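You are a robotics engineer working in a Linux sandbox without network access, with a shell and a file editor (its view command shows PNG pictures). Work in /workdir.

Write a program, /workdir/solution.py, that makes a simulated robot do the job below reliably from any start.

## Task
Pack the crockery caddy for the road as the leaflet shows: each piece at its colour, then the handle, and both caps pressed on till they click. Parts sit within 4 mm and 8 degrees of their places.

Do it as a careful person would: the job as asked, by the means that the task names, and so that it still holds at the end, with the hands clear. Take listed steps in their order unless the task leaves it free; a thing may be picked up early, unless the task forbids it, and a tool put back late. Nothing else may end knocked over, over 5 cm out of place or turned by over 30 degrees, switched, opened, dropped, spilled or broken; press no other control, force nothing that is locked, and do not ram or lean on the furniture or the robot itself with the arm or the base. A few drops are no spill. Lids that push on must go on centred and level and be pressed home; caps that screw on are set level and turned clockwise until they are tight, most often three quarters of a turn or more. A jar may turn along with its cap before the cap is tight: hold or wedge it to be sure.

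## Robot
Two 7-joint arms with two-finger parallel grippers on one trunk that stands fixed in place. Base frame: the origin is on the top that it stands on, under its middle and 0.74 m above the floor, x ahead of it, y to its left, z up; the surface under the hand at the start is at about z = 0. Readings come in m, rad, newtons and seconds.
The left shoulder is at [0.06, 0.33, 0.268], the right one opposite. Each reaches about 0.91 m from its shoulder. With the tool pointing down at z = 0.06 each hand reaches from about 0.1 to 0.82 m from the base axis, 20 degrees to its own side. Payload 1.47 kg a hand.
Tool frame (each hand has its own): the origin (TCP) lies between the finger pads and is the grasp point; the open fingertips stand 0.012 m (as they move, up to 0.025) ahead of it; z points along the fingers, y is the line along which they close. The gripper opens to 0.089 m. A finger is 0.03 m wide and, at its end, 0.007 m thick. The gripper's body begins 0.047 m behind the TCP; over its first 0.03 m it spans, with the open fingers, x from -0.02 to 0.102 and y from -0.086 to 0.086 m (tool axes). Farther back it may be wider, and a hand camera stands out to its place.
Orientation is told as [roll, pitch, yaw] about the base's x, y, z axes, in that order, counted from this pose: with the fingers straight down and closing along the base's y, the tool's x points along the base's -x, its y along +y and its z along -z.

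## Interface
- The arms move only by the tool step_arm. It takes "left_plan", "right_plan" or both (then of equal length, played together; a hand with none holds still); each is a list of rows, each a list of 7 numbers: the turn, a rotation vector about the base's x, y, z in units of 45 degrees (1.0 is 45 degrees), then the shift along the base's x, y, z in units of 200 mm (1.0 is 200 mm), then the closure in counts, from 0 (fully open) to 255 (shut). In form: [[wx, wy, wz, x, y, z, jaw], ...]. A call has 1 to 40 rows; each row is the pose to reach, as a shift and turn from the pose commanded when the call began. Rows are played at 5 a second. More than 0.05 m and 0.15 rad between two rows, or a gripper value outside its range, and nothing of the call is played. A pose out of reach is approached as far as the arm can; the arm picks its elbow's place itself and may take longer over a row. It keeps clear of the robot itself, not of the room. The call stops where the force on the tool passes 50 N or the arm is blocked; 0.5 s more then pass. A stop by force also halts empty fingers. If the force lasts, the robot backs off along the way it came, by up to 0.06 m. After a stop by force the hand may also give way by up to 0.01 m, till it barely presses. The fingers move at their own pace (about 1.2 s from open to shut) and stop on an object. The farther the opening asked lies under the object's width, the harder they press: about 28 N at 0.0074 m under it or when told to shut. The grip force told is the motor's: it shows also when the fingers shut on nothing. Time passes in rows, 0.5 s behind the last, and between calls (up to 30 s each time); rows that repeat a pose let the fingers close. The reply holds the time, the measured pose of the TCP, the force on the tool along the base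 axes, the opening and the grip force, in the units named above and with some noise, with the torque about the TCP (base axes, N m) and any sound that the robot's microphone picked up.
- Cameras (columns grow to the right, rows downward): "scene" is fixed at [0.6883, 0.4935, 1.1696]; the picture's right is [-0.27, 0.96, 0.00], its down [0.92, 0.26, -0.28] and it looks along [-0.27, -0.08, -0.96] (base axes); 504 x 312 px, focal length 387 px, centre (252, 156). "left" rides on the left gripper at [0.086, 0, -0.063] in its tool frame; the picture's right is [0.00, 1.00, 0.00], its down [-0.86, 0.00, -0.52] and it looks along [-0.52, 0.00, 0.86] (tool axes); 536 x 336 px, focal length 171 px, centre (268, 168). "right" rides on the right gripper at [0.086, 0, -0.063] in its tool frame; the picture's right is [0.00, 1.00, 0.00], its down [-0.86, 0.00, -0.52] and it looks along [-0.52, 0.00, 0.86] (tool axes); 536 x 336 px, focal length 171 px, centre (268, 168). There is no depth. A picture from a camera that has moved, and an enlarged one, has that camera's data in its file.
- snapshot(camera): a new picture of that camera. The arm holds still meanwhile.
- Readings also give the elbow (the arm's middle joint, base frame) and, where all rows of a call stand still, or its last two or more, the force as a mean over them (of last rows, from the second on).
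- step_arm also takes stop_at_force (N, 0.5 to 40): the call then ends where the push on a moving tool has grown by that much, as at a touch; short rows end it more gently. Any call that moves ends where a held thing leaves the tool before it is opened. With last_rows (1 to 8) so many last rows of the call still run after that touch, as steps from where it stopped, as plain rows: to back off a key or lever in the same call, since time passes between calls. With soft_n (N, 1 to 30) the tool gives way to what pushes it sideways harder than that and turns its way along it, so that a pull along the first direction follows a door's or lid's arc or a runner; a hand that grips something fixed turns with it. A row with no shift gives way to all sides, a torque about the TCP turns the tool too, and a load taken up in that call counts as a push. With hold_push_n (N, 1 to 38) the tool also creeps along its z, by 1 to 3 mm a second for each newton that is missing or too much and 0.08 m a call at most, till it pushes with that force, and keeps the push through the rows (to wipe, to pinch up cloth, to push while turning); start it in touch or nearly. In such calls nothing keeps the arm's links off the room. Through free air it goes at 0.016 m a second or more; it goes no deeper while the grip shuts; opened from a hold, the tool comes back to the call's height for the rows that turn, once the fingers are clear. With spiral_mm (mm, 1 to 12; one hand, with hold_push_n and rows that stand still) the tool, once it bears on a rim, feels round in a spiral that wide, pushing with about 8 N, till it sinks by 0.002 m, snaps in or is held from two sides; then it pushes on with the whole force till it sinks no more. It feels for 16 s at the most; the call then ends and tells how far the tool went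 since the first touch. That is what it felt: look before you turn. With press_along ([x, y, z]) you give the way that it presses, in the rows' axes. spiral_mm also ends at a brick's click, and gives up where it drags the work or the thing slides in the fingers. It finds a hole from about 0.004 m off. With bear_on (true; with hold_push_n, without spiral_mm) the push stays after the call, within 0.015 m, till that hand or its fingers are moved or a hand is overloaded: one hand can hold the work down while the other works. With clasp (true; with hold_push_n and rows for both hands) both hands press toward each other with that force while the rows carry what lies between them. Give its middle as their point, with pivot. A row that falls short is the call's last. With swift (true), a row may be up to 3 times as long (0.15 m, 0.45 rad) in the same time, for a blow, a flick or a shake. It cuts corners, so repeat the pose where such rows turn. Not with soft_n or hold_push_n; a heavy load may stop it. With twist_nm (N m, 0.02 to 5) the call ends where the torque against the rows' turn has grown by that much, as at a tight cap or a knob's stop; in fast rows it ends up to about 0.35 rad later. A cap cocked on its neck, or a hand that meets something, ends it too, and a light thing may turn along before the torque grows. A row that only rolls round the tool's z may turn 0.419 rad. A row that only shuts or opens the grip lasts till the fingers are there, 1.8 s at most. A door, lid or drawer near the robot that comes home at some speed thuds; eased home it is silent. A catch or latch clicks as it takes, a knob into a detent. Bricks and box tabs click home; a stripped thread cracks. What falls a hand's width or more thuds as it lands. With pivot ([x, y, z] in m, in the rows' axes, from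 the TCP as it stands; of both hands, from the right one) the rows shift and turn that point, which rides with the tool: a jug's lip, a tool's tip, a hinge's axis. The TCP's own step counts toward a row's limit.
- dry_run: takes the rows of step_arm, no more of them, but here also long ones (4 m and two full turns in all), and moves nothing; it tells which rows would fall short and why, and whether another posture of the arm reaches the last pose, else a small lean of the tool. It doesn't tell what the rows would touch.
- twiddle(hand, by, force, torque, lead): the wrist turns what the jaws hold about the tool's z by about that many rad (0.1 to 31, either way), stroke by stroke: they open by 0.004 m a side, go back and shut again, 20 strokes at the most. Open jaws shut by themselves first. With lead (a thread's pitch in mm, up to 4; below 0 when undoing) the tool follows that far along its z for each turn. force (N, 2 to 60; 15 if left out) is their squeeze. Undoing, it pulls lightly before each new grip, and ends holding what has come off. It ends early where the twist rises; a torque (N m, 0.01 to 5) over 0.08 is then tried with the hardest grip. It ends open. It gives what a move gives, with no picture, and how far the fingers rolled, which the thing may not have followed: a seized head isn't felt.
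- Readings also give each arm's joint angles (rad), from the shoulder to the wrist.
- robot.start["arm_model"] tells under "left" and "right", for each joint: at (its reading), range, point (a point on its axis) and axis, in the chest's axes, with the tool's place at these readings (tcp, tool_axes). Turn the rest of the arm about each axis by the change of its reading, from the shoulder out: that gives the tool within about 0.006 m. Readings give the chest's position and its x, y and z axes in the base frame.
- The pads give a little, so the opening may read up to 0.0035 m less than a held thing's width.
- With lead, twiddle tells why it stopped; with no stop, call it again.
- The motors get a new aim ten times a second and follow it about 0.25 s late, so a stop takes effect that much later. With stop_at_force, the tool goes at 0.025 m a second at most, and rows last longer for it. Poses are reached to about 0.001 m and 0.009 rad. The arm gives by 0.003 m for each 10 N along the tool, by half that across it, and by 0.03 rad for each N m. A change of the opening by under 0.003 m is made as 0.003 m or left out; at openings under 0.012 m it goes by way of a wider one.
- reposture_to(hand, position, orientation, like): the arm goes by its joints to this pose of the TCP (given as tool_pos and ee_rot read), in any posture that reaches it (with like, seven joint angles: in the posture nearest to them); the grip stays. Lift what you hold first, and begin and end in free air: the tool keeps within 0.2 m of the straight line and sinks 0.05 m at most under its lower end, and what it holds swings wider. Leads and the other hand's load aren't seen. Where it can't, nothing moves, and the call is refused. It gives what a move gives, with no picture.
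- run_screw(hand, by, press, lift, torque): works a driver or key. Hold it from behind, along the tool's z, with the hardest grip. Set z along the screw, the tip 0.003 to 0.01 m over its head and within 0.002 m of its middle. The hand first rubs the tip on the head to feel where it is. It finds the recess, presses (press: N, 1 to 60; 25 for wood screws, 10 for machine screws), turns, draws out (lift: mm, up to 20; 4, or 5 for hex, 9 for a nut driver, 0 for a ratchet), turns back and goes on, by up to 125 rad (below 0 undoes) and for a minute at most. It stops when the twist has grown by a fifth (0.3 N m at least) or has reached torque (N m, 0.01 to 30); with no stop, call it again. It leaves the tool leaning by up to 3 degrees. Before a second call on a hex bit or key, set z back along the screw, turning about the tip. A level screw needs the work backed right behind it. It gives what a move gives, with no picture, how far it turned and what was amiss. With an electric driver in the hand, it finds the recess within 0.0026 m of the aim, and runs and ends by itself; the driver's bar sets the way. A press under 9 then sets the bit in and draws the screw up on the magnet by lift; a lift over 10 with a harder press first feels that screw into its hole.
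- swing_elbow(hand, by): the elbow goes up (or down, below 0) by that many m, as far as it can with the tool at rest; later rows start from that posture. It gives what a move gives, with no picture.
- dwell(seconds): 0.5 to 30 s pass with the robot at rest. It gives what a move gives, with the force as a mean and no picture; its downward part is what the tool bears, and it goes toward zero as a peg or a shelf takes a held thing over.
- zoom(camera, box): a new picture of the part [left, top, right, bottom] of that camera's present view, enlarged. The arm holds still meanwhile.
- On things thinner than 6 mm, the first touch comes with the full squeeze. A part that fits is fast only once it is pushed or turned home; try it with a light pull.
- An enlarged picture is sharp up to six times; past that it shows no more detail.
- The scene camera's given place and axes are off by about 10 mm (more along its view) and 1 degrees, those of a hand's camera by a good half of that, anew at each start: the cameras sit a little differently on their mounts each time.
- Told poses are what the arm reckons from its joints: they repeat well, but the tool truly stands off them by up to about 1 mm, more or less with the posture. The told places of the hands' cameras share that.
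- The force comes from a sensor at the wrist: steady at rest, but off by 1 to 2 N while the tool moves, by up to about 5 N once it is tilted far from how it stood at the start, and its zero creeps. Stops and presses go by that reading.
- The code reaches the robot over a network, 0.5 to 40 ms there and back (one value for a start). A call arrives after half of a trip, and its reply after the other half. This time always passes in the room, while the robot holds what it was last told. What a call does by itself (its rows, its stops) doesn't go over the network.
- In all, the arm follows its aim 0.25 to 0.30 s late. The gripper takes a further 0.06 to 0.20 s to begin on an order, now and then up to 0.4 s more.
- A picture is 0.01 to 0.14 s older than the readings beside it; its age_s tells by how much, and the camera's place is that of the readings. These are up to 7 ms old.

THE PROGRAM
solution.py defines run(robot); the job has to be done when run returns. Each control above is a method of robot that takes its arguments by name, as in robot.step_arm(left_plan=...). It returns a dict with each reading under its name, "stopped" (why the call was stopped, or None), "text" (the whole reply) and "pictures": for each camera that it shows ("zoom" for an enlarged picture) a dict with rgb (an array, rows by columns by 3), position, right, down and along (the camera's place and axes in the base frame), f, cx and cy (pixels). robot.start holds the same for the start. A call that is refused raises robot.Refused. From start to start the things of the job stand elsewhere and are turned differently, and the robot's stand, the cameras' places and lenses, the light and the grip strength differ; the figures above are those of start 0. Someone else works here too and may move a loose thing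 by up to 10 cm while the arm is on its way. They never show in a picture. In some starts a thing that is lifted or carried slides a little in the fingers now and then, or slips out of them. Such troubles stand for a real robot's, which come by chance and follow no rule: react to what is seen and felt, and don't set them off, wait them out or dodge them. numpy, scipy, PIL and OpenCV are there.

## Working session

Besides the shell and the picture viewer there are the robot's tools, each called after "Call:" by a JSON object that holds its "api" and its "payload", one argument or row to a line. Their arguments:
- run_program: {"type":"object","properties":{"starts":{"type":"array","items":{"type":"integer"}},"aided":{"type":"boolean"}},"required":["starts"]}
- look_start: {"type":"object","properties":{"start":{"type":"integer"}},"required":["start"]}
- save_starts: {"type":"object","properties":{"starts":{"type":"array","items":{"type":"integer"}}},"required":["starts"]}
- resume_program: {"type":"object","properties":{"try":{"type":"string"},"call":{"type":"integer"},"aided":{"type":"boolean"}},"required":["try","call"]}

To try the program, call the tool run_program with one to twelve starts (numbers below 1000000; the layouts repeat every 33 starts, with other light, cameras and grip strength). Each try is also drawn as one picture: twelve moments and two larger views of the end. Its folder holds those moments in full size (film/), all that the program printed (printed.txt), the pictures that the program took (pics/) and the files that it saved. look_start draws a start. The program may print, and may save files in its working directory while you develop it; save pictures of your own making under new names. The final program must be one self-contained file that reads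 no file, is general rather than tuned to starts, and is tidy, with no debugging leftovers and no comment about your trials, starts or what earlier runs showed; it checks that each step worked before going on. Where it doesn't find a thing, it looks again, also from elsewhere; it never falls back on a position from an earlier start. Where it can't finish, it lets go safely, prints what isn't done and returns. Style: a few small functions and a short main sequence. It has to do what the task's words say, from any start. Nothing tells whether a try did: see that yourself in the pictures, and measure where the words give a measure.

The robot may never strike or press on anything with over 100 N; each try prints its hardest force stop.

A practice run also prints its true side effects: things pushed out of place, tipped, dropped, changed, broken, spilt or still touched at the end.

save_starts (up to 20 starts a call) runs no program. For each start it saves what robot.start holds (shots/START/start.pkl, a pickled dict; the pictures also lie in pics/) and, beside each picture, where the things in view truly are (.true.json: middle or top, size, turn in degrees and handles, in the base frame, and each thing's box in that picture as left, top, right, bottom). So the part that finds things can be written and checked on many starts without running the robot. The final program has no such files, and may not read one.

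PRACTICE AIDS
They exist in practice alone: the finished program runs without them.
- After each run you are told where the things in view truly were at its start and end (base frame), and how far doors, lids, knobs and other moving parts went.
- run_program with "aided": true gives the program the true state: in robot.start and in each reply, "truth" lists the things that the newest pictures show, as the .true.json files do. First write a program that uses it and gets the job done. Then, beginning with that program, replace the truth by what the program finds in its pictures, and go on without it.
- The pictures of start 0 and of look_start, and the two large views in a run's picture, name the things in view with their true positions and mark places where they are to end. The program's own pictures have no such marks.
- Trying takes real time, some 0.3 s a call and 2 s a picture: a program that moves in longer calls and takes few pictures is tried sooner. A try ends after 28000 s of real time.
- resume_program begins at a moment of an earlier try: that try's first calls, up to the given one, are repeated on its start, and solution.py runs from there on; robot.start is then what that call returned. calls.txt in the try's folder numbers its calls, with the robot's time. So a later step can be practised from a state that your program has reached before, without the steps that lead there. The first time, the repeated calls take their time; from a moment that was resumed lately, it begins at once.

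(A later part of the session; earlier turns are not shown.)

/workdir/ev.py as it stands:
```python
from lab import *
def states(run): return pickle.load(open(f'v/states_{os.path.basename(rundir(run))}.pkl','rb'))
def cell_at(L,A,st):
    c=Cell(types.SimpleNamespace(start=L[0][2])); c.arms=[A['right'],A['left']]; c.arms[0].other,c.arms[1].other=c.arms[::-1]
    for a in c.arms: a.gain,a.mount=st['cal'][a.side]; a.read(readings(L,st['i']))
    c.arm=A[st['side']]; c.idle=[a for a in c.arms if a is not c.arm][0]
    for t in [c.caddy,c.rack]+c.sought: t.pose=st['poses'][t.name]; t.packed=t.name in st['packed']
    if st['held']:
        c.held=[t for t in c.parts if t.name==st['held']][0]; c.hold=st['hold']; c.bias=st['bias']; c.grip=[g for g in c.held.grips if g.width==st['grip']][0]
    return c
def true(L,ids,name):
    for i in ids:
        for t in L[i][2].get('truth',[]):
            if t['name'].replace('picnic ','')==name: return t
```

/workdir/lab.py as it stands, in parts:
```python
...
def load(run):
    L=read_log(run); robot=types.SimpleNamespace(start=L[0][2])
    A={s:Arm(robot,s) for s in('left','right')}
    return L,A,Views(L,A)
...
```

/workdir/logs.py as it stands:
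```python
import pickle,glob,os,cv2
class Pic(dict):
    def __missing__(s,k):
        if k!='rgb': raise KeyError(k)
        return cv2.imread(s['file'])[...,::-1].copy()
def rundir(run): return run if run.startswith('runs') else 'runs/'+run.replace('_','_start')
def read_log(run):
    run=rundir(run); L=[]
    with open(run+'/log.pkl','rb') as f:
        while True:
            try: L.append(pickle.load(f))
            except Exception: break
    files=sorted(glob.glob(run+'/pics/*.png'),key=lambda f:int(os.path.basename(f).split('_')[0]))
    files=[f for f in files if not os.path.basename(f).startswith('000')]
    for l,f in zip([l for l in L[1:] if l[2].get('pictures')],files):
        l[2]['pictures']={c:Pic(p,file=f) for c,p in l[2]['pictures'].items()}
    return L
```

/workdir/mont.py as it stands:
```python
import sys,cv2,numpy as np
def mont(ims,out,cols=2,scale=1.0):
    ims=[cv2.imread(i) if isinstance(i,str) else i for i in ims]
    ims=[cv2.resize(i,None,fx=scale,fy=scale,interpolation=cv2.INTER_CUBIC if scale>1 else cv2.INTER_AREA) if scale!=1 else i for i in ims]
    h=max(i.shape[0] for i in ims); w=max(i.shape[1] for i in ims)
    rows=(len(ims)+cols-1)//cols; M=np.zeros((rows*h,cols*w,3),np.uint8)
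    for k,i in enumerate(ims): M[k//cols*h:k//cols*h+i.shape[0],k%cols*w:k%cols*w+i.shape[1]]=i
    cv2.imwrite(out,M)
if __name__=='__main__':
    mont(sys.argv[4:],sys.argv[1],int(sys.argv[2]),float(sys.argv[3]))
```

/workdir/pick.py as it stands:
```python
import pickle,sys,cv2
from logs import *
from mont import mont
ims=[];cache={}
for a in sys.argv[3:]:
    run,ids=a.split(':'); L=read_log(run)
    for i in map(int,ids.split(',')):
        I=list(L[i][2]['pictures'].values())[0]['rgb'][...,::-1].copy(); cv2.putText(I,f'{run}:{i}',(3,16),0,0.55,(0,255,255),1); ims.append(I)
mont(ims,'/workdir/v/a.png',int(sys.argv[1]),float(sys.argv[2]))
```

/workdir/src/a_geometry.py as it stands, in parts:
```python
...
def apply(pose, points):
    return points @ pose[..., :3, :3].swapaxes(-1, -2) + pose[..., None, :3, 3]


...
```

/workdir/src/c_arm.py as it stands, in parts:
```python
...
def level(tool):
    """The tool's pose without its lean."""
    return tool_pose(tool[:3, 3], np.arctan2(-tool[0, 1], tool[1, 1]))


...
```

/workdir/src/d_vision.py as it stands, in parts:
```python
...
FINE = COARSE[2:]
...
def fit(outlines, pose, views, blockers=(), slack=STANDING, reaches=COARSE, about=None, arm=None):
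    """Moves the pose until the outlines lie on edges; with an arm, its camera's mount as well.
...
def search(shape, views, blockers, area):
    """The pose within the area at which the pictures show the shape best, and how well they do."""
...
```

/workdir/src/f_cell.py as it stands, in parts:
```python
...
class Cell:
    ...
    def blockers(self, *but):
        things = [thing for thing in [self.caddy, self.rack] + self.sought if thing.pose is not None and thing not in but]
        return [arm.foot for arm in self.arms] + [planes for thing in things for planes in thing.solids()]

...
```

Call:
{"api": "run_program", "payload": {
  "starts": [0,3,4,5,9,11,12,13],
  "aided": true
}}

```text
start 0: the program ran to its end; ended at 1270 s after 891 calls; force stops 0; side effects: none; picture: runs/012_start0/film.png
truly, at the start (base frame, m): red picnic plate middle [0.358, 0.05, 0.089], turned 97.0 degrees; red picnic cup middle [0.261, 0.843, 0.043], turned -100.0 degrees; red egg cup middle [0.413, -0.149, 0.019], turned 158.0 degrees; red picnic spoon middle [0.142, 0.417, 0.073], turned 52.0 degrees; yellow picnic plate middle [0.366, -0.022, 0.089], turned 97.0 degrees; yellow picnic cup middle [0.309, 0.566, 0.043], turned 67.0 degrees; yellow egg cup middle [0.221, -0.123, 0.019], turned -94.0 degrees; yellow picnic spoon middle [0.497, 0.579, 0.073], turned -15.0 degrees; green picnic plate middle [0.354, 0.086, 0.089], turned 97.0 degrees; green picnic cup middle [0.49, 0.77, 0.043], turned -142.0 degrees; green egg cup middle [0.498, -0.177, 0.019], turned 105.0 degrees; green picnic spoon middle [0.383, 0.706, 0.073], turned 178.0 degrees; blue picnic plate middle [0.362, 0.014, 0.089], turned 97.0 degrees; blue picnic cup middle [0.31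, 0.658, 0.043], turned 166.0 degrees; blue egg cup middle [0.514, 0.025, 0.019], turned 123.0 degrees; blue picnic spoon middle [0.498, 0.639, 0.073], turned 133.0 degrees
truly, at the end (base frame, m): red picnic plate middle [0.269, 0.245, 0.092], turned 174.0 degrees; red picnic cup middle [0.219, 0.175, 0.051], turned 153.0 degrees; red egg cup middle [0.424, 0.175, 0.027], turned 93.0 degrees; red picnic spoon middle [0.379, 0.246, 0.081], turned 90.0 degrees; yellow picnic plate middle [0.27, 0.281, 0.092], turned 173.0 degrees; yellow picnic cup middle [0.294, 0.175, 0.051], turned 52.0 degrees; yellow egg cup middle [0.366, 0.176, 0.027], turned -58.0 degrees; yellow picnic spoon middle [0.379, 0.283, 0.081], turned 90.0 degrees; green picnic plate middle [0.269, 0.317, 0.092], turned 171.0 degrees; green picnic cup middle [0.294, 0.427, 0.051], turned 134.0 degrees; green egg cup middle [0.366, 0.426, 0.027], turned -72.0 degrees; green picnic spoon middle [0.378, 0.319, 0.081], turned 91.0 degrees; blue picnic plate middle [0.267, 0.353, 0.092], turned 169.0 degrees; blue picnic cup middle [0.219, 0.426, 0.051], turned 107.0 degrees; blue egg cup middle [0.424, 0.426, 0.027], turned 127.0 degrees; blue picnic spoon middle [0.379, 0.354, 0.081], turned 90.0 degrees
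not done: nothing
real s 1940 cpu s 229 MB 361

start 3: the program ran to its end; ended at 1212 s after 840 calls; force stops 0; side effects: none; picture: runs/012_start3/film.png
truly, at the start (base frame, m): red picnic plate middle [0.273, 0.038, 0.089], turned 99.0 degrees; red picnic cup middle [0.22, 0.809, 0.043], turned 1.0 degrees; red egg cup middle [0.509, -0.129, 0.019], turned 152.0 degrees; red picnic spoon middle [0.518, 0.469, 0.073], turned 109.0 degrees; yellow picnic plate middle [0.284, -0.033, 0.089], turned 99.0 degrees; yellow picnic cup middle [0.336, 0.59, 0.043], turned 51.0 degrees; yellow egg cup middle [0.472, 0.022, 0.019], turned 112.0 degrees; yellow picnic spoon middle [0.543, 0.661, 0.073], turned -143.0 degrees; green picnic plate middle [0.268, 0.074, 0.089], turned 99.0 degrees; green picnic cup middle [0.393, 0.789, 0.043], turned -40.0 degrees; green egg cup middle [0.282, -0.147, 0.019], turned 19.0 degrees; green picnic spoon middle [0.188, 0.558, 0.073], turned 111.0 degrees; blue picnic plate middle [0.279, 0.002, 0.089], turned 99.0 degrees; blue picnic cup middle [0.213, 0.698, 0.043], turned 22.0 degrees; blue egg cup middle [0.475, -0.053, 0.019], turned 148.0 degrees; blue picnic spoon middle [0.327, 0.698, 0.073], turned -49.0 degrees
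truly, at the end (base frame, m): red picnic plate middle [0.268, 0.242, 0.092], turned 152.0 degrees; red picnic cup middle [0.22, 0.175, 0.051], turned -157.0 degrees; red egg cup middle [0.426, 0.175, 0.027], turned -170.0 degrees; red picnic spoon middle [0.381, 0.245, 0.081], turned 91.0 degrees; yellow picnic plate middle [0.267, 0.278, 0.092], turned 152.0 degrees; yellow picnic cup middle [0.296, 0.174, 0.051], turned 40.0 degrees; yellow egg cup middle [0.368, 0.174, 0.027], turned 22.0 degrees; yellow picnic spoon middle [0.382, 0.282, 0.081], turned 90.0 degrees; green picnic plate middle [0.268, 0.314, 0.092], turned 152.0 degrees; green picnic cup middle [0.297, 0.426, 0.051], turned -105.0 degrees; green egg cup middle [0.368, 0.426, 0.027], turned 107.0 degrees; green picnic spoon middle [0.382, 0.317, 0.081], turned 90.0 degrees; blue picnic plate middle [0.27, 0.35, 0.092], turned 152.0 degrees; blue picnic cup middle [0.222, 0.427, 0.051], turned -43.0 degrees; blue egg cup middle [0.427, 0.426, 0.027], turned 117.0 degrees; blue picnic spoon middle [0.381, 0.355, 0.081], turned 90.0 degrees
not done: nothing
real s 1919 cpu s 227 MB 362

start 4: the program ran to its end; ended at 1249 s after 870 calls; force stops 0; side effects: none; picture: runs/012_start4/film.png
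truly, at the start (base frame, m): red picnic plate middle [0.251, -0.009, 0.089], turned 81.0 degrees; red picnic cup middle [0.203, 0.69, 0.043], turned 57.0 degrees; red egg cup middle [0.033, 0.114, 0.019], turned -14.0 degrees; red picnic spoon middle [0.345, 0.722, 0.073], turned -72.0 degrees; yellow picnic plate middle [0.24, -0.08, 0.089], turned 81.0 degrees; yellow picnic cup middle [0.462, 0.691, 0.043], turned 173.0 degrees; yellow egg cup middle [0.447, -0.178, 0.019], turned -124.0 degrees; yellow picnic spoon middle [0.461, 0.582, 0.073], turned 96.0 degrees; green picnic plate middle [0.256, 0.027, 0.089], turned 81.0 degrees; green picnic cup middle [0.289, 0.524, 0.043], turned 112.0 degrees; green egg cup middle [0.446, 0.035, 0.019], turned -26.0 degrees; green picnic spoon middle [0.003, 0.492, 0.073], turned -6.0 degrees; blue picnic plate middle [0.245, -0.045, 0.089], turned 81.0 degrees; blue picnic cup middle [0.19, 0.588, 0.043], turned 53.0 degrees; blue egg cup middle [0.46, 0.163, 0.019], turned 157.0 degrees; blue picnic spoon middle [0.282, 0.795, 0.073], turned 59.0 degrees
truly, at the end (base frame, m): red picnic plate middle [0.227, 0.233, 0.092], turned 166.0 degrees; red picnic cup middle [0.172, 0.168, 0.051], turned -161.0 degrees; red egg cup middle [0.376, 0.153, 0.027], turned -54.0 degrees; red picnic spoon middle [0.335, 0.228, 0.081], turned 86.0 degrees; yellow picnic plate middle [0.228, 0.27, 0.092], turned 171.0 degrees; yellow picnic cup middle [0.246, 0.162, 0.051], turned 131.0 degrees; yellow egg cup middle [0.317, 0.158, 0.027], turned -149.0 degrees; yellow picnic spoon middle [0.339, 0.263, 0.081], turned 86.0 degrees; green picnic plate middle [0.23, 0.305, 0.092], turned 167.0 degrees; green picnic cup middle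 [0.266, 0.413, 0.051], turned 173.0 degrees; green egg cup middle [0.337, 0.407, 0.027], turned 29.0 degrees; green picnic spoon middle [0.342, 0.299, 0.081], turned 86.0 degrees; blue picnic plate middle [0.237, 0.339, 0.092], turned 150.0 degrees; blue picnic cup middle [0.191, 0.419, 0.051], turned 122.0 degrees; blue egg cup middle [0.395, 0.402, 0.027], turned 179.0 degrees; blue picnic spoon middle [0.345, 0.334, 0.081], turned 86.0 degrees
not done: nothing
real s 1948 cpu s 233 MB 361

start 5: the program ran to its end; ended at 1340 s after 912 calls; force stops 0; side effects: none; picture: runs/012_start5/film.png
truly, at the start (base frame, m): red picnic plate middle [0.165, 0.007, 0.089], turned 108.0 degrees; red picnic cup middle [0.239, 0.698, 0.043], turned -106.0 degrees; red egg cup middle [0.355, -0.008, 0.019], turned -32.0 degrees; red picnic spoon middle [0.333, 0.503, 0.073], turned 49.0 degrees; yellow picnic plate middle [0.186, -0.062, 0.089], turned 108.0 degrees; yellow picnic cup middle [0.251, 0.519, 0.043], turned 18.0 degrees; yellow egg cup middle [0.406, -0.118, 0.019], turned -140.0 degrees; yellow picnic spoon middle [0.404, 0.741, 0.073], turned -171.0 degrees; green picnic plate middle [0.154, 0.041, 0.089], turned 108.0 degrees; green picnic cup middle [0.335, 0.64, 0.043], turned -18.0 degrees; green egg cup middle [0.432, 0.003, 0.019], turned 27.0 degrees; green picnic spoon middle [0.337, 0.556, 0.073], turned -148.0 degrees; blue picnic plate middle [0.175, -0.027, 0.089], turned 108.0 degrees; blue picnic cup middle [0.489, 0.779, 0.043], turned 124.0 degrees; blue egg cup middle [0.433, 0.078, 0.019], turned 180.0 degrees; blue picnic spoon middle [0.324, 0.761, 0.073], turned 98.0 degrees
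truly, at the end (base frame, m): red picnic plate middle [0.268, 0.244, 0.092], turned 153.0 degrees; red picnic cup middle [0.219, 0.176, 0.051], turned -5.0 degrees; red egg cup middle [0.423, 0.176, 0.027], turned -75.0 degrees; red picnic spoon middle [0.378, 0.247, 0.081], turned 91.0 degrees; yellow picnic plate middle [0.267, 0.28, 0.092], turned 153.0 degrees; yellow picnic cup middle [0.293, 0.176, 0.051], turned -136.0 degrees; yellow egg cup middle [0.365, 0.176, 0.027], turned -152.0 degrees; yellow picnic spoon middle [0.377, 0.284, 0.081], turned 90.0 degrees; green picnic plate middle [0.267, 0.316, 0.092], turned 153.0 degrees; green picnic cup middle [0.292, 0.427, 0.051], turned -119.0 degrees; green egg cup middle [0.365, 0.428, 0.027], turned 144.0 degrees; green picnic spoon middle [0.378, 0.321, 0.081], turned 90.0 degrees; blue picnic plate middle [0.265, 0.352, 0.092], turned 153.0 degrees; blue picnic cup middle [0.218, 0.428, 0.051], turned -65.0 degrees; blue egg cup middle [0.423, 0.428, 0.027], turned -83.0 degrees; blue picnic spoon middle [0.378, 0.357, 0.081], turned 91.0 degrees
not done: nothing
real s 2119 cpu s 249 MB 361

start 9: the program ran to its end; ended at 1282 s after 884 calls; force stops 0; side effects: none; picture: runs/012_start9/film.png
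truly, at the start (base frame, m): red picnic plate middle [0.186, -0.024, 0.089], turned 77.0 degrees; red picnic cup middle [0.352, 0.76, 0.043], turned -95.0 degrees; red egg cup middle [0.501, 0.115, 0.019], turned -163.0 degrees; red picnic spoon middle [0.492, 0.532, 0.073], turned -157.0 degrees; yellow picnic plate middle [0.17, -0.094, 0.089], turned 77.0 degrees; yellow picnic cup middle [0.342, 0.602, 0.043], turned 37.0 degrees; yellow egg cup middle [0.465, -0.139, 0.019], turned -78.0 degrees; yellow picnic spoon middle [0.496, 0.667, 0.073], turned 86.0 degrees; green picnic plate middle [0.194, 0.011, 0.089], turned 77.0 degrees; green picnic cup middle [0.217, 0.579, 0.043], turned -80.0 degrees; green egg cup middle [0.406, 0.062, 0.019], turned 173.0 degrees; green picnic spoon middle [0.475, 0.775, 0.073], turned -31.0 degrees; blue picnic plate middle [0.178, -0.059, 0.089], turned 77.0 degrees; blue picnic cup middle [0.213, 0.78, 0.043], turned -153.0 degrees; blue egg cup middle [0.502, 0.012, 0.019], turned 70.0 degrees; blue picnic spoon middle [0.507, 0.603, 0.073], turned -166.0 degrees
truly, at the end (base frame, m): red picnic plate middle [0.269, 0.24, 0.092], turned 153.0 degrees; red picnic cup middle [0.22, 0.172, 0.051], turned 42.0 degrees; red egg cup middle [0.425, 0.173, 0.027], turned 170.0 degrees; red picnic spoon middle [0.38, 0.244, 0.081], turned 90.0 degrees; yellow picnic plate middle [0.27, 0.276, 0.092], turned 153.0 degrees; yellow picnic cup middle [0.295, 0.173, 0.051], turned 78.0 degrees; yellow egg cup middle [0.367, 0.173, 0.027], turned -122.0 degrees; yellow picnic spoon middle [0.38, 0.28, 0.081], turned 90.0 degrees; green picnic plate middle [0.269, 0.312, 0.092], turned 153.0 degrees; green picnic cup middle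 [0.295, 0.425, 0.051], turned -42.0 degrees; green egg cup middle [0.366, 0.424, 0.027], turned -62.0 degrees; green picnic spoon middle [0.38, 0.316, 0.081], turned 90.0 degrees; blue picnic plate middle [0.27, 0.348, 0.092], turned 153.0 degrees; blue picnic cup middle [0.22, 0.425, 0.051], turned -31.0 degrees; blue egg cup middle [0.425, 0.424, 0.027], turned 49.0 degrees; blue picnic spoon middle [0.379, 0.353, 0.081], turned 90.0 degrees
left cap: it is not between the fingers as it should be
left cap: it is not between the fingers as it should be
left cap: it is not between the fingers as it should be
left cap: it is not between the fingers as it should be
left cap: it is not between the fingers as it should be
a step could not be finished
not done: left cap
real s 2028 cpu s 254 MB 362

start 11: the program ran to its end; ended at 2682 s after 2048 calls; force stops 0; side effects: none; picture: runs/012_start11/film.png
truly, at the start (base frame, m): red picnic plate middle [0.2, -0.008, 0.089], turned 69.0 degrees; red picnic cup middle [0.205, 0.647, 0.043], turned -124.0 degrees; red egg cup middle [0.497, 0.022, 0.019], turned 172.0 degrees; red picnic spoon middle [0.505, 0.7, 0.073], turned -8.0 degrees; yellow picnic plate middle [0.173, -0.075, 0.089], turned 69.0 degrees; yellow picnic cup middle [0.328, 0.763, 0.043], turned 32.0 degrees; yellow egg cup middle [0.496, -0.174, 0.019], turned -141.0 degrees; yellow picnic spoon middle [0.256, 0.507, 0.073], turned 20.0 degrees; green picnic plate middle [0.213, 0.025, 0.089], turned 69.0 degrees; green egg cup middle [0.282, -0.209, 0.019], turned 163.0 degrees; green picnic spoon middle [0.491, 0.497, 0.073], turned 113.0 degrees; blue picnic plate middle [0.187, -0.042, 0.089], turned 69.0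 degrees; blue picnic cup middle [0.305, 0.649, 0.043], turned -24.0 degrees; blue egg cup middle [0.351, 0.009, 0.019], turned 88.0 degrees; blue picnic spoon middle [0.272, 0.561, 0.073], turned 2.0 degrees; salt pot middle [0.244, 0.777, 0.031], turned 45.0 degrees
truly, at the end (base frame, m): red picnic plate middle [0.27, 0.243, 0.092], turned 166.0 degrees; red picnic cup middle [0.22, 0.176, 0.051], turned 0.0 degrees; red egg cup middle [0.424, 0.175, 0.027], turned -113.0 degrees; red picnic spoon middle [0.379, 0.246, 0.081], turned 90.0 degrees; yellow picnic plate middle [0.269, 0.279, 0.092], turned 164.0 degrees; yellow picnic cup middle [0.295, 0.175, 0.051], turned -7.0 degrees; yellow egg cup middle [0.366, 0.176, 0.027], turned 145.0 degrees; yellow picnic spoon middle [0.378, 0.282, 0.081], turned 90.0 degrees; green picnic plate middle [0.268, 0.315, 0.092], turned 167.0 degrees; green picnic spoon middle [0.379, 0.318, 0.081], turned 90.0 degrees; blue picnic plate middle [0.268, 0.351, 0.092], turned 167.0 degrees; blue picnic cup middle [0.22, 0.424, 0.051], turned 46.0 degrees; blue egg cup middle [0.422, 0.425, 0.027], turned 111.0 degrees; blue picnic spoon middle [0.379, 0.354, 0.081], turned 90.0 degrees; salt pot middle [0.426, 0.3, 0.039], turned 61.0 degrees; carrying handle middle [0.521, 0.339, 0.026], turned 94.0 degrees
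handle: it does not go into its place
handle: it does not go into its place
handle: it does not go into its place
handle: it does not go into its place
handle: it does not go into its place
a step could not be finished
not done: handle, right cap, left cap
real s 4034 cpu s 241 MB 361

start 12: the program ran to its end; ended at 1221 s after 867 calls; force stops 0; side effects: none; picture: runs/012_start12/film.png
truly, at the start (base frame, m): red picnic plate middle [0.197, 0.03, 0.089], turned 96.0 degrees; red picnic cup middle [0.262, 0.675, 0.043], turned -23.0 degrees; red egg cup middle [0.178, -0.126, 0.019], turned -56.0 degrees; red picnic spoon middle [0.515, 0.463, 0.073], turned 10.0 degrees; yellow picnic plate middle [0.205, -0.042, 0.089], turned 96.0 degrees; yellow picnic cup middle [0.314, 0.536, 0.043], turned 123.0 degrees; yellow egg cup middle [0.352, -0.12, 0.019], turned -127.0 degrees; yellow picnic spoon middle [0.265, 0.759, 0.073], turned -158.0 degrees; green picnic plate middle [0.193, 0.066, 0.089], turned 96.0 degrees; green picnic cup middle [0.204, 0.549, 0.043], turned 105.0 degrees; green egg cup middle [0.41, 0.004, 0.019], turned -176.0 degrees; green picnic spoon middle [0.368, 0.662, 0.073], turned -69.0 degrees; blue picnic plate middle [0.201, -0.006, 0.089], turned 96.0 degrees; blue picnic cup middle [0.455, 0.745, 0.043], turned 17.0 degrees; blue egg cup middle [0.47, 0.089, 0.019], turned 46.0 degrees; blue picnic spoon middle [0.421, 0.823, 0.073], turned -72.0 degrees
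truly, at the end (base frame, m): red picnic plate middle [0.269, 0.243, 0.092], turned 163.0 degrees; red picnic cup middle [0.218, 0.175, 0.051], turned 30.0 degrees; red egg cup middle [0.422, 0.174, 0.027], turned 5.0 degrees; red picnic spoon middle [0.379, 0.245, 0.081], turned 90.0 degrees; yellow picnic plate middle [0.268, 0.28, 0.092], turned 173.0 degrees; yellow picnic cup middle [0.293, 0.174, 0.051], turned 123.0 degrees; yellow egg cup middle [0.365, 0.176, 0.027], turned -101.0 degrees; yellow picnic spoon middle [0.378, 0.282, 0.081], turned 90.0 degrees; green picnic plate middle [0.269, 0.316, 0.092], turned 174.0 degrees; green picnic cup middle [0.294, 0.425, 0.051], turned 138.0 degrees; green egg cup middle [0.364, 0.425, 0.027], turned -51.0 degrees; green picnic spoon middle [0.379, 0.318, 0.081], turned 90.0 degrees; blue picnic plate middle [0.269, 0.352, 0.092], turned 173.0 degrees; blue picnic cup middle [0.219, 0.425, 0.051], turned 173.0 degrees; blue egg cup middle [0.422, 0.425, 0.027], turned 92.0 degrees; blue picnic spoon middle [0.378, 0.354, 0.081], turned 90.0 degrees
not done: nothing
real s 1892 cpu s 224 MB 363

start 13: the program ran to its end; ended at 1182 s after 842 calls; force stops 0; side effects: none; picture: runs/012_start13/film.png
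truly, at the start (base frame, m): red picnic plate middle [0.188, -0.02, 0.089], turned 53.0 degrees; red picnic cup middle [0.29, 0.783, 0.043], turned 155.0 degrees; red egg cup middle [0.491, -0.062, 0.019], turned 43.0 degrees; red picnic spoon middle [0.176, 0.665, 0.073], turned -161.0 degrees; yellow picnic plate middle [0.145, -0.077, 0.089], turned 53.0 degrees; yellow picnic cup middle [0.3, 0.513, 0.043], turned -84.0 degrees; yellow egg cup middle [0.429, 0.045, 0.019], turned 140.0 degrees; yellow picnic spoon middle [0.512, 0.458, 0.073], turned -135.0 degrees; green picnic plate middle [0.21, 0.009, 0.089], turned 53.0 degrees; green picnic cup middle [0.412, 0.743, 0.043], turned -138.0 degrees; green egg cup middle [0.363, -0.036, 0.019], turned -95.0 degrees; green picnic spoon middle [0.163, 0.59, 0.073], turned 174.0 degrees; blue picnic plate middle [0.167, -0.049, 0.089], turned 53.0 degrees; blue picnic cup middle [0.264, 0.647, 0.043], turned 35.0 degrees; blue egg cup middle [0.51, 0.102, 0.019], turned 105.0 degrees; blue picnic spoon middle [0.166, 0.718, 0.073], turned -139.0 degrees
truly, at the end (base frame, m): red picnic plate middle [0.268, 0.244, 0.092], turned 174.0 degrees; red picnic cup middle [0.22, 0.174, 0.051], turned -29.0 degrees; red egg cup middle [0.424, 0.175, 0.027], turned 57.0 degrees; red picnic spoon middle [0.378, 0.246, 0.081], turned 90.0 degrees; yellow picnic plate middle [0.269, 0.279, 0.092], turned 164.0 degrees; yellow picnic cup middle [0.293, 0.175, 0.051], turned -148.0 degrees; yellow egg cup middle [0.365, 0.175, 0.027], turned -176.0 degrees; yellow picnic spoon middle [0.378, 0.281, 0.081], turned 90.0 degrees; green picnic plate middle [0.266, 0.316, 0.092], turned 174.0 degrees; green picnic cup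 middle [0.293, 0.424, 0.051], turned -58.0 degrees; green egg cup middle [0.365, 0.425, 0.027], turned -64.0 degrees; green picnic spoon middle [0.379, 0.318, 0.081], turned 90.0 degrees; blue picnic plate middle [0.267, 0.351, 0.092], turned 167.0 degrees; blue picnic cup middle [0.22, 0.426, 0.051], turned 160.0 degrees; blue egg cup middle [0.423, 0.424, 0.027], turned 127.0 degrees; blue picnic spoon middle [0.379, 0.354, 0.081], turned 90.0 degrees
not done: nothing
real s 1890 cpu s 236 MB 361
```

```bash
cd /workdir && awk '/ right cap [0-9]/{f=1} f' runs/012_start9/notes.txt | cut -c1-120 | head -44; echo; awk '/ handle [0-9]/{f=1} f' runs/012_start11/notes.txt | cut -c1-130 | head -52
```

```text
 743 right cap 8.650 left tilt -9.740
 753   there right cap [-1.5 0.7 -0.0] 0.885
 756   width 22.600 22.800 [-0.600 -0.100 0.600]
 758   bias [-0.259 0.503 0.017] [0.080 0.442 0.001] 0.803
 767   hold [-0.448 -0.265 -0.334] 0.000 [0.737 0.669] [0.738 0.761] 
 767   hold [-1.1 0.7 -0.9] 3.246 [0.737 0.669] [0.755 0.764] 
 769   down [0.1 -0.1 9.8] [-1.1 0.2 1.0]
 770   spiral [0.477 -0.660 -0.493] [5.8 1.7 7.0] 22.200
 771   down [0.577 -0.860 0.307] [-0.6 0.6 3.0]
 774 press 5.086 right -9.740
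 783   push [-0.1 -0.2 6.7] [0.000 0.000 0.100] False
 784   push [-0.1 -0.1 5.5] [0.000 0.000 0.200] False
 785   push [0.1 -0.0 3.3] [-0.100 -0.300 0.200] False
 786   push [0.1 0.1 3.0] [-0.1 0.2 1.8] False
 787   push [0.2 0.4 2.9] [-0.2 -0.1 3.8] False
 788   push [0.1 0.3 2.8] [0.0 -0.2 5.9] False
 789   push [0.3 0.6 2.8] [-0.6 -0.5 7.8] False
 790   push [0.1 0.9 2.6] [-0.3 -0.4 8.4] False
 791   push [0.4 1.2 1.9] [-1.0 -0.7 10.7] False
 792   push [0.3 1.1 1.9] [-0.4 -0.2 12.2] False
 793   push [0.1 0.6 1.6] [-1.2 -4.3 14.9] True
 794 left cap 8.920 left tilt -9.740
 806   there left cap [-0.805 -0.358 -0.000] 0.806
 809   width 22.600 22.800 [-0.400 -0.800 0.200]
 811   bias [0.000 0.000 -0.000] [0.000 0.000 0.000] 0.000
 811 TROUBLE left cap it is not between the fingers as it should be
 815 left cap 7.935 left tilt -9.740
 823   there left cap [0.025 0.665 -0.000] 0.836
 826   width 22.600 22.800 [-0.3 -1.2 0.2]
 828   bias [0.000 0.000 0.000] [0.000 0.000 0.000] 0.000
 828 TROUBLE left cap it is not between the fingers as it should be
 832 left cap 7.908 left tilt -9.740
 840   there left cap [-0.044 -0.104 -0.000] 0.837
 843   width 22.600 22.800 [-0.4 -1.2 0.3]
 845   bias [0.000 0.000 0.000] [-0.000 -0.000 0.000] 0.000
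 845 TROUBLE left cap it is not between the fingers as it should be
 849 left cap 7.908 left tilt -9.740
 857   there left cap [-0.782 -0.205 -0.000] 0.812
 860   width 22.600 22.800 [-0.6 -1.3 0.3]
 862   bias [0.000 0.000 0.000] [0.000 0.000 0.000] 0.000
 862 TROUBLE left cap it is not between the fingers as it should be
 866 left cap 7.913 left tilt -9.740
 874   there left cap [-0.582 0.638 -0.000] 0.817
 877   width 22.600 22.800 [-0.4 -1.3 0.3]

 702 handle 1.451 left tilt -29.221
 710   there handle [-0.7 3.1 -0.0] 0.746
 713   width 12.000 11.400 [0.100 -0.500 0.000]
 715   bias [0.2 -4.5 0.6] [-0.095 -0.007 0.000] 0.559
 725   hold [1.4 -0.2 -1.3] 0.000 [0.223 0.203] [0.519 0.549] TAKEN
 725   hold [1.4 -1.6 -1.0] 1.374 [0.519 0.549] [0.555 0.575] 
 727   down [0.9 0.2 22.6] [0.200 -0.500 0.000]
 729   tap [0.900 0.000 0.000] [256.5 293.1 260.8] [0.3 -1.3 2.7]
 731   tap [-0.450 0.779 0.000] [256.1 294.7 260.8] [-0.4 0.7 4.3]
 733   tap [-0.900 0.000 0.000] [255.0 293.9 260.8] [-0.4 0.1 3.6]
 735   tap [-0.450 -0.779 0.000] [254.6 293.3 260.8] [-0.4 -0.9 2.6]
 737   tap [0.450 -0.779 0.000] [255.1 292.3 260.7] [-0.6 0.4 3.5]
 739   tap [0.900 -0.000 0.000] [256.2 292.9 260.8] [-0.1 0.6 3.2]
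 741   tap [1.3 0.8 0.0] [257.1 293.9 260.7] [0.3 0.5 2.8]
 743   tap [-0.241 0.900 0.000] [257.3 294.7 260.8] [-0.4 0.6 3.1]
 745   tap [-0.659 0.659 0.000] [256.0 294.8 260.8] [-0.5 -0.6 2.5]
 747   tap [-0.900 0.241 0.000] [255.1 295.6 260.7] [0.5 0.5 3.0]
 749   tap [-0.900 -0.241 0.000] [254.4 295.0 260.7] [-0.2 0.3 3.2]
 751   tap [-0.659 -0.659 0.000] [253.6 294.6 260.8] [-0.3 0.5 3.4]
 753   tap [-0.241 -0.900 0.000] [254.2 293.7 260.7] [0.0 -0.3 2.9]
 755   tap [0.241 -0.900 0.000] [254.1 292.3 260.5] [0.0 -1.1 3.2]
 757   tap [0.659 -0.659 0.000] [254.4 291.8 260.5] [-0.4 0.1 2.9]
 759   tap [0.900 -0.241 0.000] [255.4 292.1 260.7] [0.0 -0.1 2.9]
 761   tap [0.900 0.241 0.000] [256.5 292.3 260.4] [-0.3 0.4 3.0]
 763   tap [0.659 0.659 0.000] [257.1 292.3 260.4] [0.6 -0.4 1.5]
 765   tap [1.1 0.9 0.0] [257.8 293.5 260.4] [-0.5 0.3 3.3]
 767   tap [-0.163 0.923 0.000] [257.8 294.4 260.5] [-0.4 0.5 3.2]
 769   tap [-0.469 0.812 0.000] [257.6 295.5 260.6] [-0.2 0.2 2.7]
 771   tap [-0.718 0.603 0.000] [256.6 295.8 260.6] [-0.5 0.3 3.2]
 773   tap [-0.881 0.321 0.000] [255.4 296.3 260.5] [0.0 -0.2 2.4]
 775   tap [-0.938 0.000 0.000] [255.2 295.7 260.3] [-0.1 -0.8 2.0]
 777   tap [-0.881 -0.321 0.000] [254.0 296.1 260.3] [0.2 -0.4 1.1]
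 779   tap [-0.718 -0.603 0.000] [253.0 295.2 260.5] [-0.2 0.2 2.6]
 781   tap [-0.469 -0.812 0.000] [252.8 294.6 260.5] [0.0 -0.7 1.9]
 783   tap [-0.163 -0.923 0.000] [252.4 293.1 260.3] [0.1 -1.0 1.4]
 785   tap [0.163 -0.923 0.000] [252.5 292.7 260.2] [-0.4 0.3 2.6]
 787   tap [0.469 -0.812 0.000] [253.0 291.5 260.3] [0.4 -0.1 2.0]
 789   tap [0.718 -0.603 0.000] [254.1 291.9 259.9] [0.4 -1.5 0.4]
 790   down [-0.7 -3.3 20.3] [0.7 -1.7 -0.7]
 798   hold [-0.1 -0.2 1.0] 0.000 [0.472 0.477] [0.521 0.538] 
 798   hold [-0.3 -1.4 1.3] 1.082 [0.472 0.477] [0.547 0.578] 
 800   down [0.4 -0.4 22.1] [0.000 -0.500 0.600]
 802   tap [0.900 0.000 0.000] [256.9 293.5 260.2] [0.6 0.1 3.8]
 804   tap [-0.450 0.779 0.000] [256.7 294.6 260.3] [0.0 -0.3 3.0]
 806   tap [-0.900 0.000 0.000] [255.3 294.6 260.1] [-0.1 -0.1 3.1]
 808   tap [-0.450 -0.779 0.000] [254.8 293.4 260.5] [-0.3 0.3 3.0]
 810   tap [0.450 -0.779 0.000] [255.1 292.4 260.4] [0.5 -0.6 2.6]
 812   tap [0.900 -0.000 0.000] [256.3 292.8 260.1] [-0.8 0.6 4.1]
 814   tap [1.3 0.8 0.0] [257.4 293.1 260.1] [-0.3 0.1 3.5]
 816   tap [-0.241 0.900 0.000] [256.9 294.2 260.0] [-0.7 0.1 3.0]
 818   tap [-0.659 0.659 0.000] [256.9 295.4 260.0] [-0.1 0.3 3.8]
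 820   tap [-0.900 0.241 0.000] [255.6 295.3 259.9] [-0.3 -0.1 2.7]
```

```bash
cd /workdir && python pick.py 3 0.85 012_9:805,806,811 012_11:709,710,714,715,723,725 && grep -E "there handle|bias" runs/012_start*/notes.txt | grep -A1 "there handle" | grep -v '^--' | cut -c6-110
```

```text
Traceback (most recent call last):
  File "/workdir/pick.py", line 8, in <module>
    I=list(L[i][2]['pictures'].values())[0]['rgb'][...,::-1].copy(); cv2.putText(I,f'{run}:{i}',(3,16),0,0.55,(0,255,255),1); ims.append(I)
      ~~~~~~~~~~~~~~~~~~~~~~~~~~~~~~~~~~^^^
IndexError: list index out of range
```

View /workdir/v/a.png

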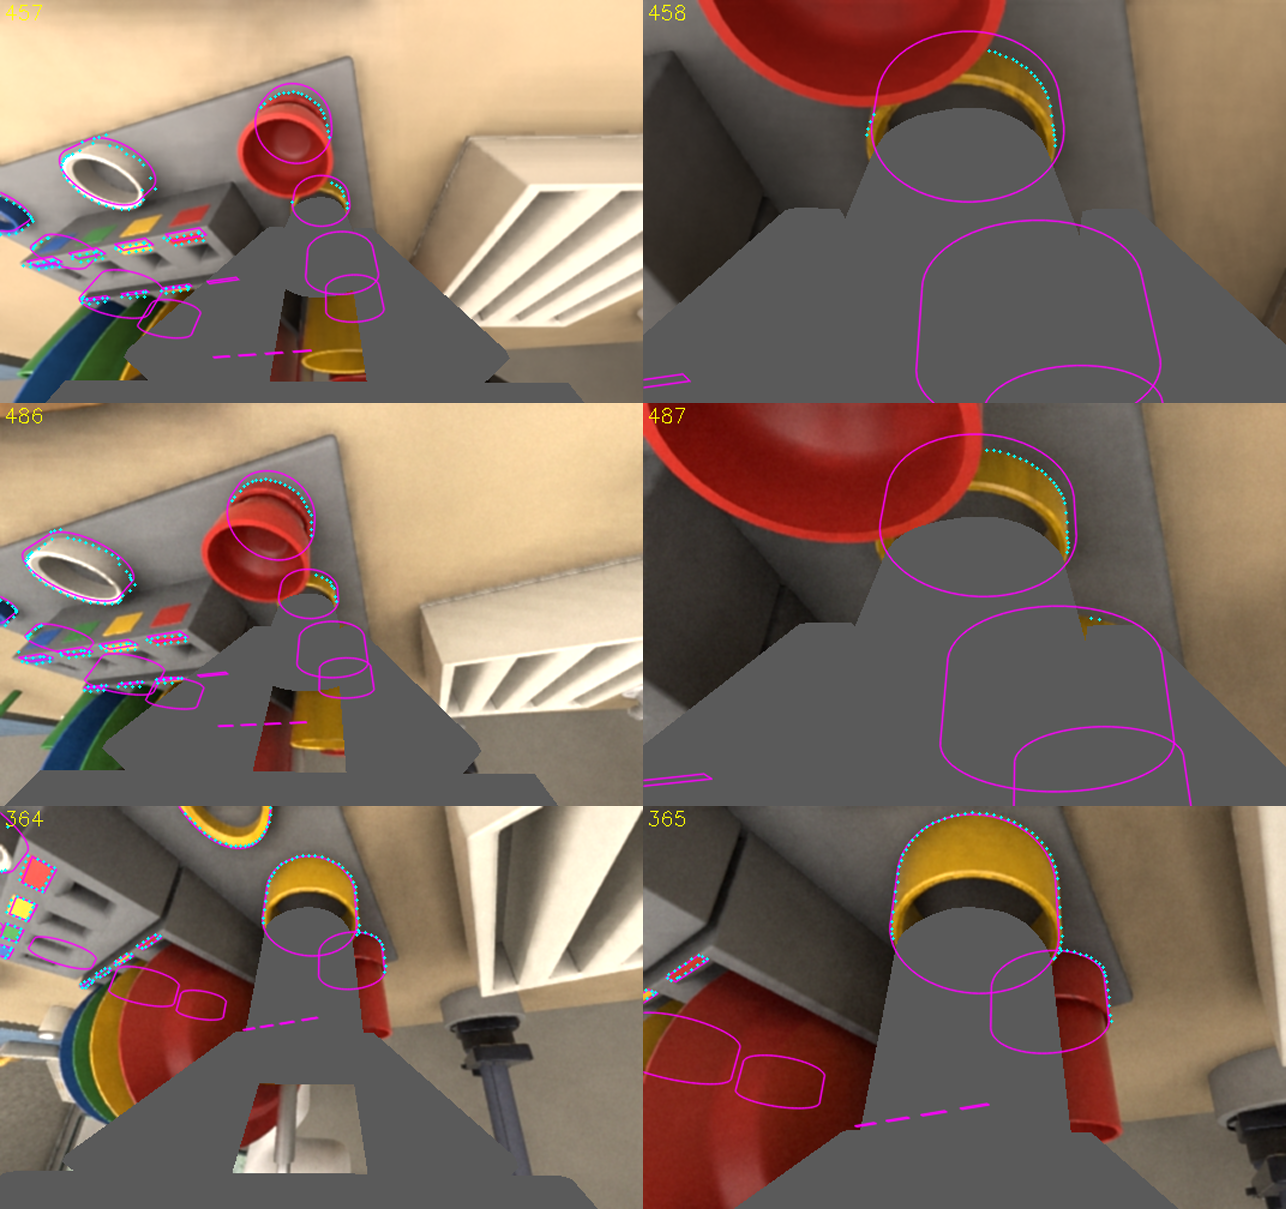

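```bash
cd /workdir && python pick.py 3 0.8 012_9:805,806,811 012_11:709,710,714,715,724,725 && grep -E "there handle|bias" runs/012_start*/notes.txt | grep -A1 "there handle" | grep -v '^--' | cut -c6-110 && echo ok
```

```text
012_start0/notes.txt: 734   there handle [-0.496 -0.980 -0.000] 0.720
012_start0/notes.txt: 739   bias [-0.396 0.282 0.905] [-0.435 0.072 0.002] 0.568
012_start11/notes.txt: 710   there handle [-0.7 3.1 -0.0] 0.746
012_start11/notes.txt: 715   bias [0.2 -4.5 0.6] [-0.095 -0.007 0.000] 0.559
012_start11/notes.txt: 939   there handle [0.6 1.1 -0.0] 0.744
012_start11/notes.txt: 944   bias [0.7 -5.0 0.3] [0.358 0.026 0.001] 0.551
012_start11/notes.txt:1187   there handle [0.4 1.3 -0.0] 0.735
012_start11/notes.txt:1192   bias [0.4 -4.4 -0.3] [0.058 0.004 -0.000] 0.379
012_start11/notes.txt:1506   there handle [0.820 -0.293 -0.000] 0.731
012_start11/notes.txt:1511   bias [0.5 -5.8 -0.0] [0.035 0.003 0.000] 0.555
012_start11/notes.txt:1807   there handle [0.618 -0.820 -0.000] 0.734
012_start11/notes.txt:1812   bias [0.6 -4.9 0.2] [0.272 0.019 -0.001] 0.553
012_start12/notes.txt: 704   there handle [0.240 -0.051 -0.000] 0.780
012_start12/notes.txt: 709   bias [-0.093 -0.618 -0.967] [-0.099 -0.001 0.000] 0.614
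012_start13/notes.txt: 689   there handle [0.171 0.514 -0.001] 0.834
012_start13/notes.txt: 694   bias [-0.3 -2.2 2.0] [-0.430 -0.017 0.003] 0.793
012_start3/notes.txt: 698   there handle [-0.0 -1.6 -0.0] 0.758
012_start3/notes.txt: 703   bias [0.1 0.7 -1.3] [-0.007 0.001 -0.000] 0.595
012_start4/notes.txt: 723   there handle [0.187 -0.262 -0.000] 0.841
012_start4/notes.txt: 728   bias [0.2 -0.2 -1.2] [0.176 0.003 0.001] 0.624
012_start5/notes.txt: 745   there handle [0.108 -0.254 -0.000] 0.848
012_start5/notes.txt: 750   bias [-0.148 0.454 -0.521] [-0.102 -0.010 0.000] 0.752
012_start9/notes.txt: 703   there handle [0.033 0.391 -0.000] 0.869
012_start9/notes.txt: 708   bias [-0.682 -0.219 -0.478] [-0.587 0.150 0.001] 0.704
ok
```

View /workdir/v/a.png

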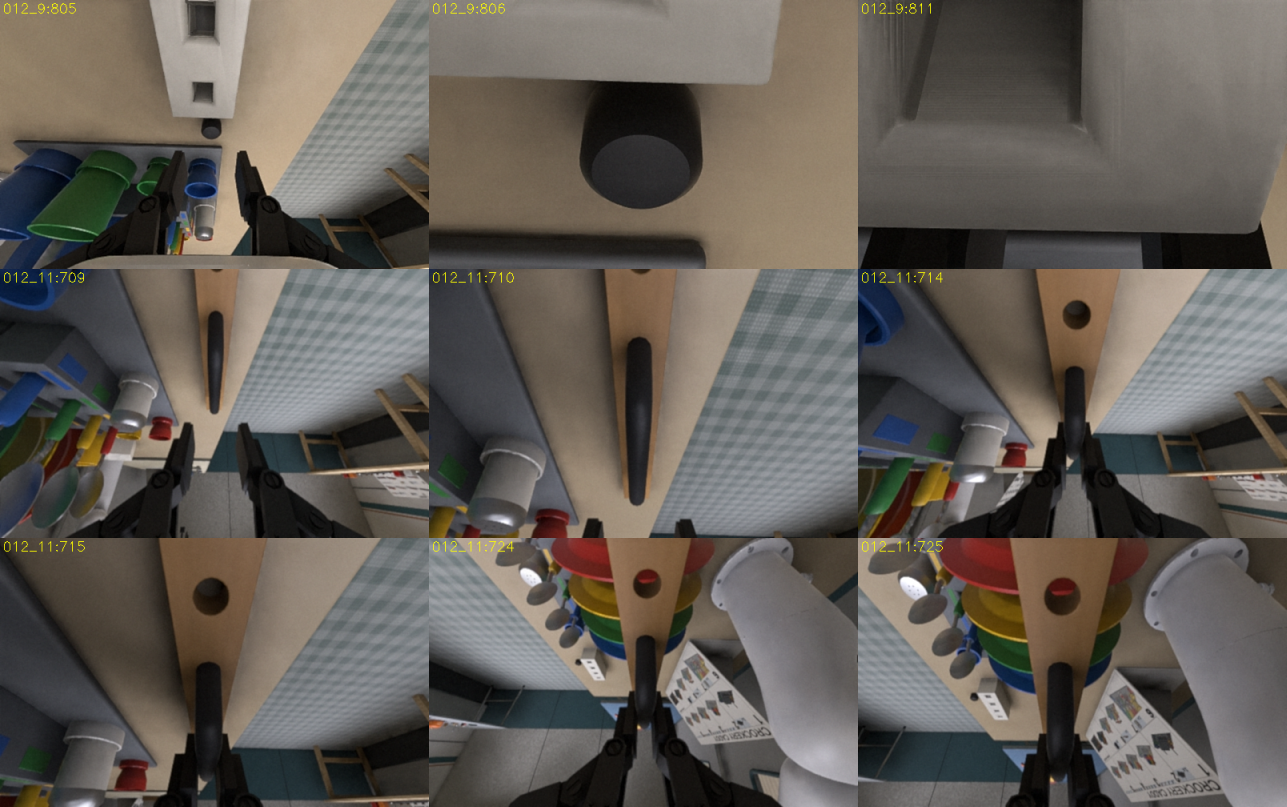

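```bash
cd /workdir && (python mkhold.py 012_11 is_there rise has_slid sinks_in aim inspect & python mkhold.py 012_9 is_there rise has_slid sinks_in aim inspect; wait) 2>&1 | tail -12
```

```text
handle: it does not go into its place
a step could not be finished
not done: handle, right cap, left cap
runs/012_start11 2048 2049 241
left cap: it is not between the fingers as it should be
left cap: it is not between the fingers as it should be
left cap: it is not between the fingers as it should be
left cap: it is not between the fingers as it should be
left cap: it is not between the fingers as it should be
a step could not be finished
not done: left cap
runs/012_start9 884 885 155
```

```bash
cd /workdir && cat > stats.py <<'E'
import sys,glob,re
for d in sorted(glob.glob(f'runs/{sys.argv[1]}_start*'),key=lambda d:int(d.split('start')[1])):
    cur=None; out=[]; taps=0; last=''
    for l in open(d+'/notes.txt'):
        m=re.match(r' *(\d+) (\w[\w ]*?) [\d.]+ (left|right) tilt',l)
        if m: cur=m[2]
        w=l.split()
        if w[1]=='tap': taps+=1; continue
        if taps: out.append(f'{w[0]} {cur} taps{taps}'); taps=0
        if w[1]=='spiral': out.append(f'{w[0]} {cur} spiral'+re.search(r'\[.*?\]',l)[0])
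        if w[1]=='push' and w[-1]=='True': out.append('click'+re.findall(r'\[.*?\]',l)[1])
        if w[1] in('TROUBLE','MISPLACED','ASIDE','doubt'): out.append(re.sub(r' +',' ',l.strip())[:90])
        if w[-1]=='TAKEN':
            v=[float(x) for x in re.search(r'\[(.*?)\] ([\d.]+)',l)[1].split()]; t=float(re.search(r'\] ([\d.]+)',l)[1])
            if max(map(abs,v))>2.2 or t>2: out.append(f'{w[0]} {cur} slid{[round(x) for x in v]}t{t:.0f}')
    print(d.split('start')[1]+':','; '.join(out)[:int(sys.argv[2]) if len(sys.argv)>2 else 700])
E
python stats.py 012
```

```text
0: 85 ASIDE red spoon [0.200 -0.020]; 565 red spoon taps2; 794 right cap spiral[1.6 0.3 1.3]; click[-2.0 -5.8 26.6]; 854 left cap spiral[-0.1 -0.4 2.1]; click[-4.4 -0.8 23.1]
3: 556 yellow spoon slid[0, -1, -7]t0; 714 handle slid[-1, -2, 1]t2; 757 right cap spiral[2.0 0.6 0.7]; click[-3.1 2.7 17.3]; 802 left cap spiral[3.1 0.2 0.7]; click[-2.7 -1.0 24.6]
4: 308 yellow cup slid[-1, 0, -9]t0; 308 yellow cup slid[-4, 3, -10]t3; 607 green spoon slid[0, 1, -8]t0; 692 salt pot slid[0, 0, -4]t0; 697 salt pot taps1; 784 right cap spiral[-0.1 -0.1 1.4]; click[-2.9 4.1 15.3]; 828 left cap spiral[-0.5 -0.4 1.3]; click[-3.2 0.7 20.2]
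5: 314 ASIDE red spoon [0.220 0.560]; 621 green spoon slid[-2, 1, 0]t1; 630 green spoon taps3; 715 salt pot taps1; 764 handle slid[-1, 0, 2]t0; 813 right cap spiral[0.4 0.4 1.7]; click[-1.5 -4.5 22.7]; 873 left cap spiral[-0.4 1.6 1.1]; click[-4.7 -1.4 25.5]
9: 722 handle slid[-1, -2, 4]t2; 770 right cap spiral[0.477 -0.660 -0.493]; click[-1.2 -4.3 14.9]; 811 TROUBLE left cap it is not between the fingers as it should be; 828 TROUBLE left cap it is not between the fingers as it should be; 845 TROUBLE left cap it is not between the fingers as it should be; 862 TROUBLE left cap it is not between the fingers as it should be; 879 TROUBLE left cap it is not between the fingers as it should be
11: 790 handle taps31; 831 handle taps15; 874 handle taps16; 915 handle taps15; 916 TROUBLE handle it does not go into its place; 989 handle taps16; 1034 handle taps17; 1107 handle taps31; 1162 handle taps22; 1163 TROUBLE handle it does not go into its place; 1174 handle slid[2, 0, 3]t0; 1278 handle taps36; 1353 handle taps32; 1426 handle taps31; 1481 handle taps22; 1482 TROUBLE handle it does not go into its place; 1493 handle slid[1, 0, 3]t0; 1588 handle taps32; 1657 handle taps29; 1708 handle taps20; 1783 handle taps32; 1784 TROUBLE handle it does not go into its place; 1853 handle taps14; 1920 handle taps28; 1967 handle taps18; 2032 handle taps27; 2033 TROUBLE handle it does not go into its 
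12: 727 handle taps2; 770 right cap spiral[0.1 1.4 0.3]; click[-0.9 -3.5 24.2]; 830 left cap spiral[-0.330 -0.277 0.037]; click[-3.0 -0.1 17.1]
13: 336 green cup slid[0, 0, 3]t0; 751 right cap spiral[0.1 1.1 1.6]; click[-1.5 -3.1 11.2]; 805 left cap spiral[-0.2 -0.7 1.6]; click[-4.0 -0.9 21.1]
```

```bash
cd /workdir && cat > t5.py <<'E'
from ev import *
import collections
R=collections.defaultdict(list)
for run in sys.argv[1:]:
    L,A,V=load(run); S=states(run); seen_bias=[]
    for st in S:
        if st['what']=='rise' and st['held'] and not any(b is st['bias'] or np.allclose(b,st['bias']) for b in seen_bias):
            seen_bias.append(st['bias']); c=cell_at(L,A,st); th=c.held; i=st['i']; arm=c.arm
            views=[V[j] for j in (i-1,i) if L[j][0] in('snapshot','zoom')]
            seen=fit(th.shape.outlines,th.pose,views,c.blockers(th),(.003,.002,1e-5,1e-5,1e-5,1e-5),FINE,level(arm.pose))
            X=level(arm.pose)[:3,:3]; t=true(L,[i,i-1],th.name)
            mid=lambda P: apply(P,th.shape.middle)[0]
            d=X.T@(seen-th.pose)[:3,3]*1000
            e=None if t is None else X.T@(mid(th.pose)-t.get('middle'))*1000
            R[th.name.split()[-1] if 'egg' not in th.name else 'egg'].append('%.1f%s'%(d[0],'' if e is None else '(%.1f)'%-e[0]))
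for k,v in R.items(): print(k,' '.join(v))
print(t)
E
(for r in 012_0 012_3 012_13; do python mkhold.py $r is_there rise has_slid sinks_in aim inspect; done & for r in 012_4 012_5 012_12; do python mkhold.py $r is_there rise has_slid sinks_in aim inspect; done; wait) > v/o1.txt 2>&1; python t5.py 012_0 012_3 012_4 012_5 012_9 012_11 012_12 012_13
```

```text
Still running in the background as job /tmp/bash_jobs.1000/aa3e9ffd1fdd (pid 28593).
```

```bash
cd /workdir && tail -5 /tmp/bash_jobs.1000/aa3e9ffd1fdd/stderr; cat v/o1.txt | grep runs; python - <<'E'
from logs import *
L=read_log('012_0'); print(L[811][0], [l[2].get('truth')[:1] for l in L[200:260] if l[2].get('truth')][0])
E
```

```text
Traceback (most recent call last):
  File "/workdir/t5.py", line 14, in <module>
    e=None if t is None else X.T@(mid(th.pose)-t.get('middle'))*1000
                                  ~~~~~~~~~~~~^~~~~~~~~~~~~~~~
TypeError: unsupported operand type(s) for -: 'float' and 'NoneType'
runs/012_start0 891 892 159
runs/012_start4 870 871 156
runs/012_start3 840 841 153
runs/012_start5 912 913 160
runs/012_start13 842 843 153
runs/012_start12 867 868 154
step_arm [{'name': 'red picnic plate', 'centre': [0.269, 0.244, 0.092], 'size': [0.17, 0.17, 0.014], 'yaw': 176.0, 'tilt': 89, 'foot_top_z': [-0.003, 0.188]}]
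```

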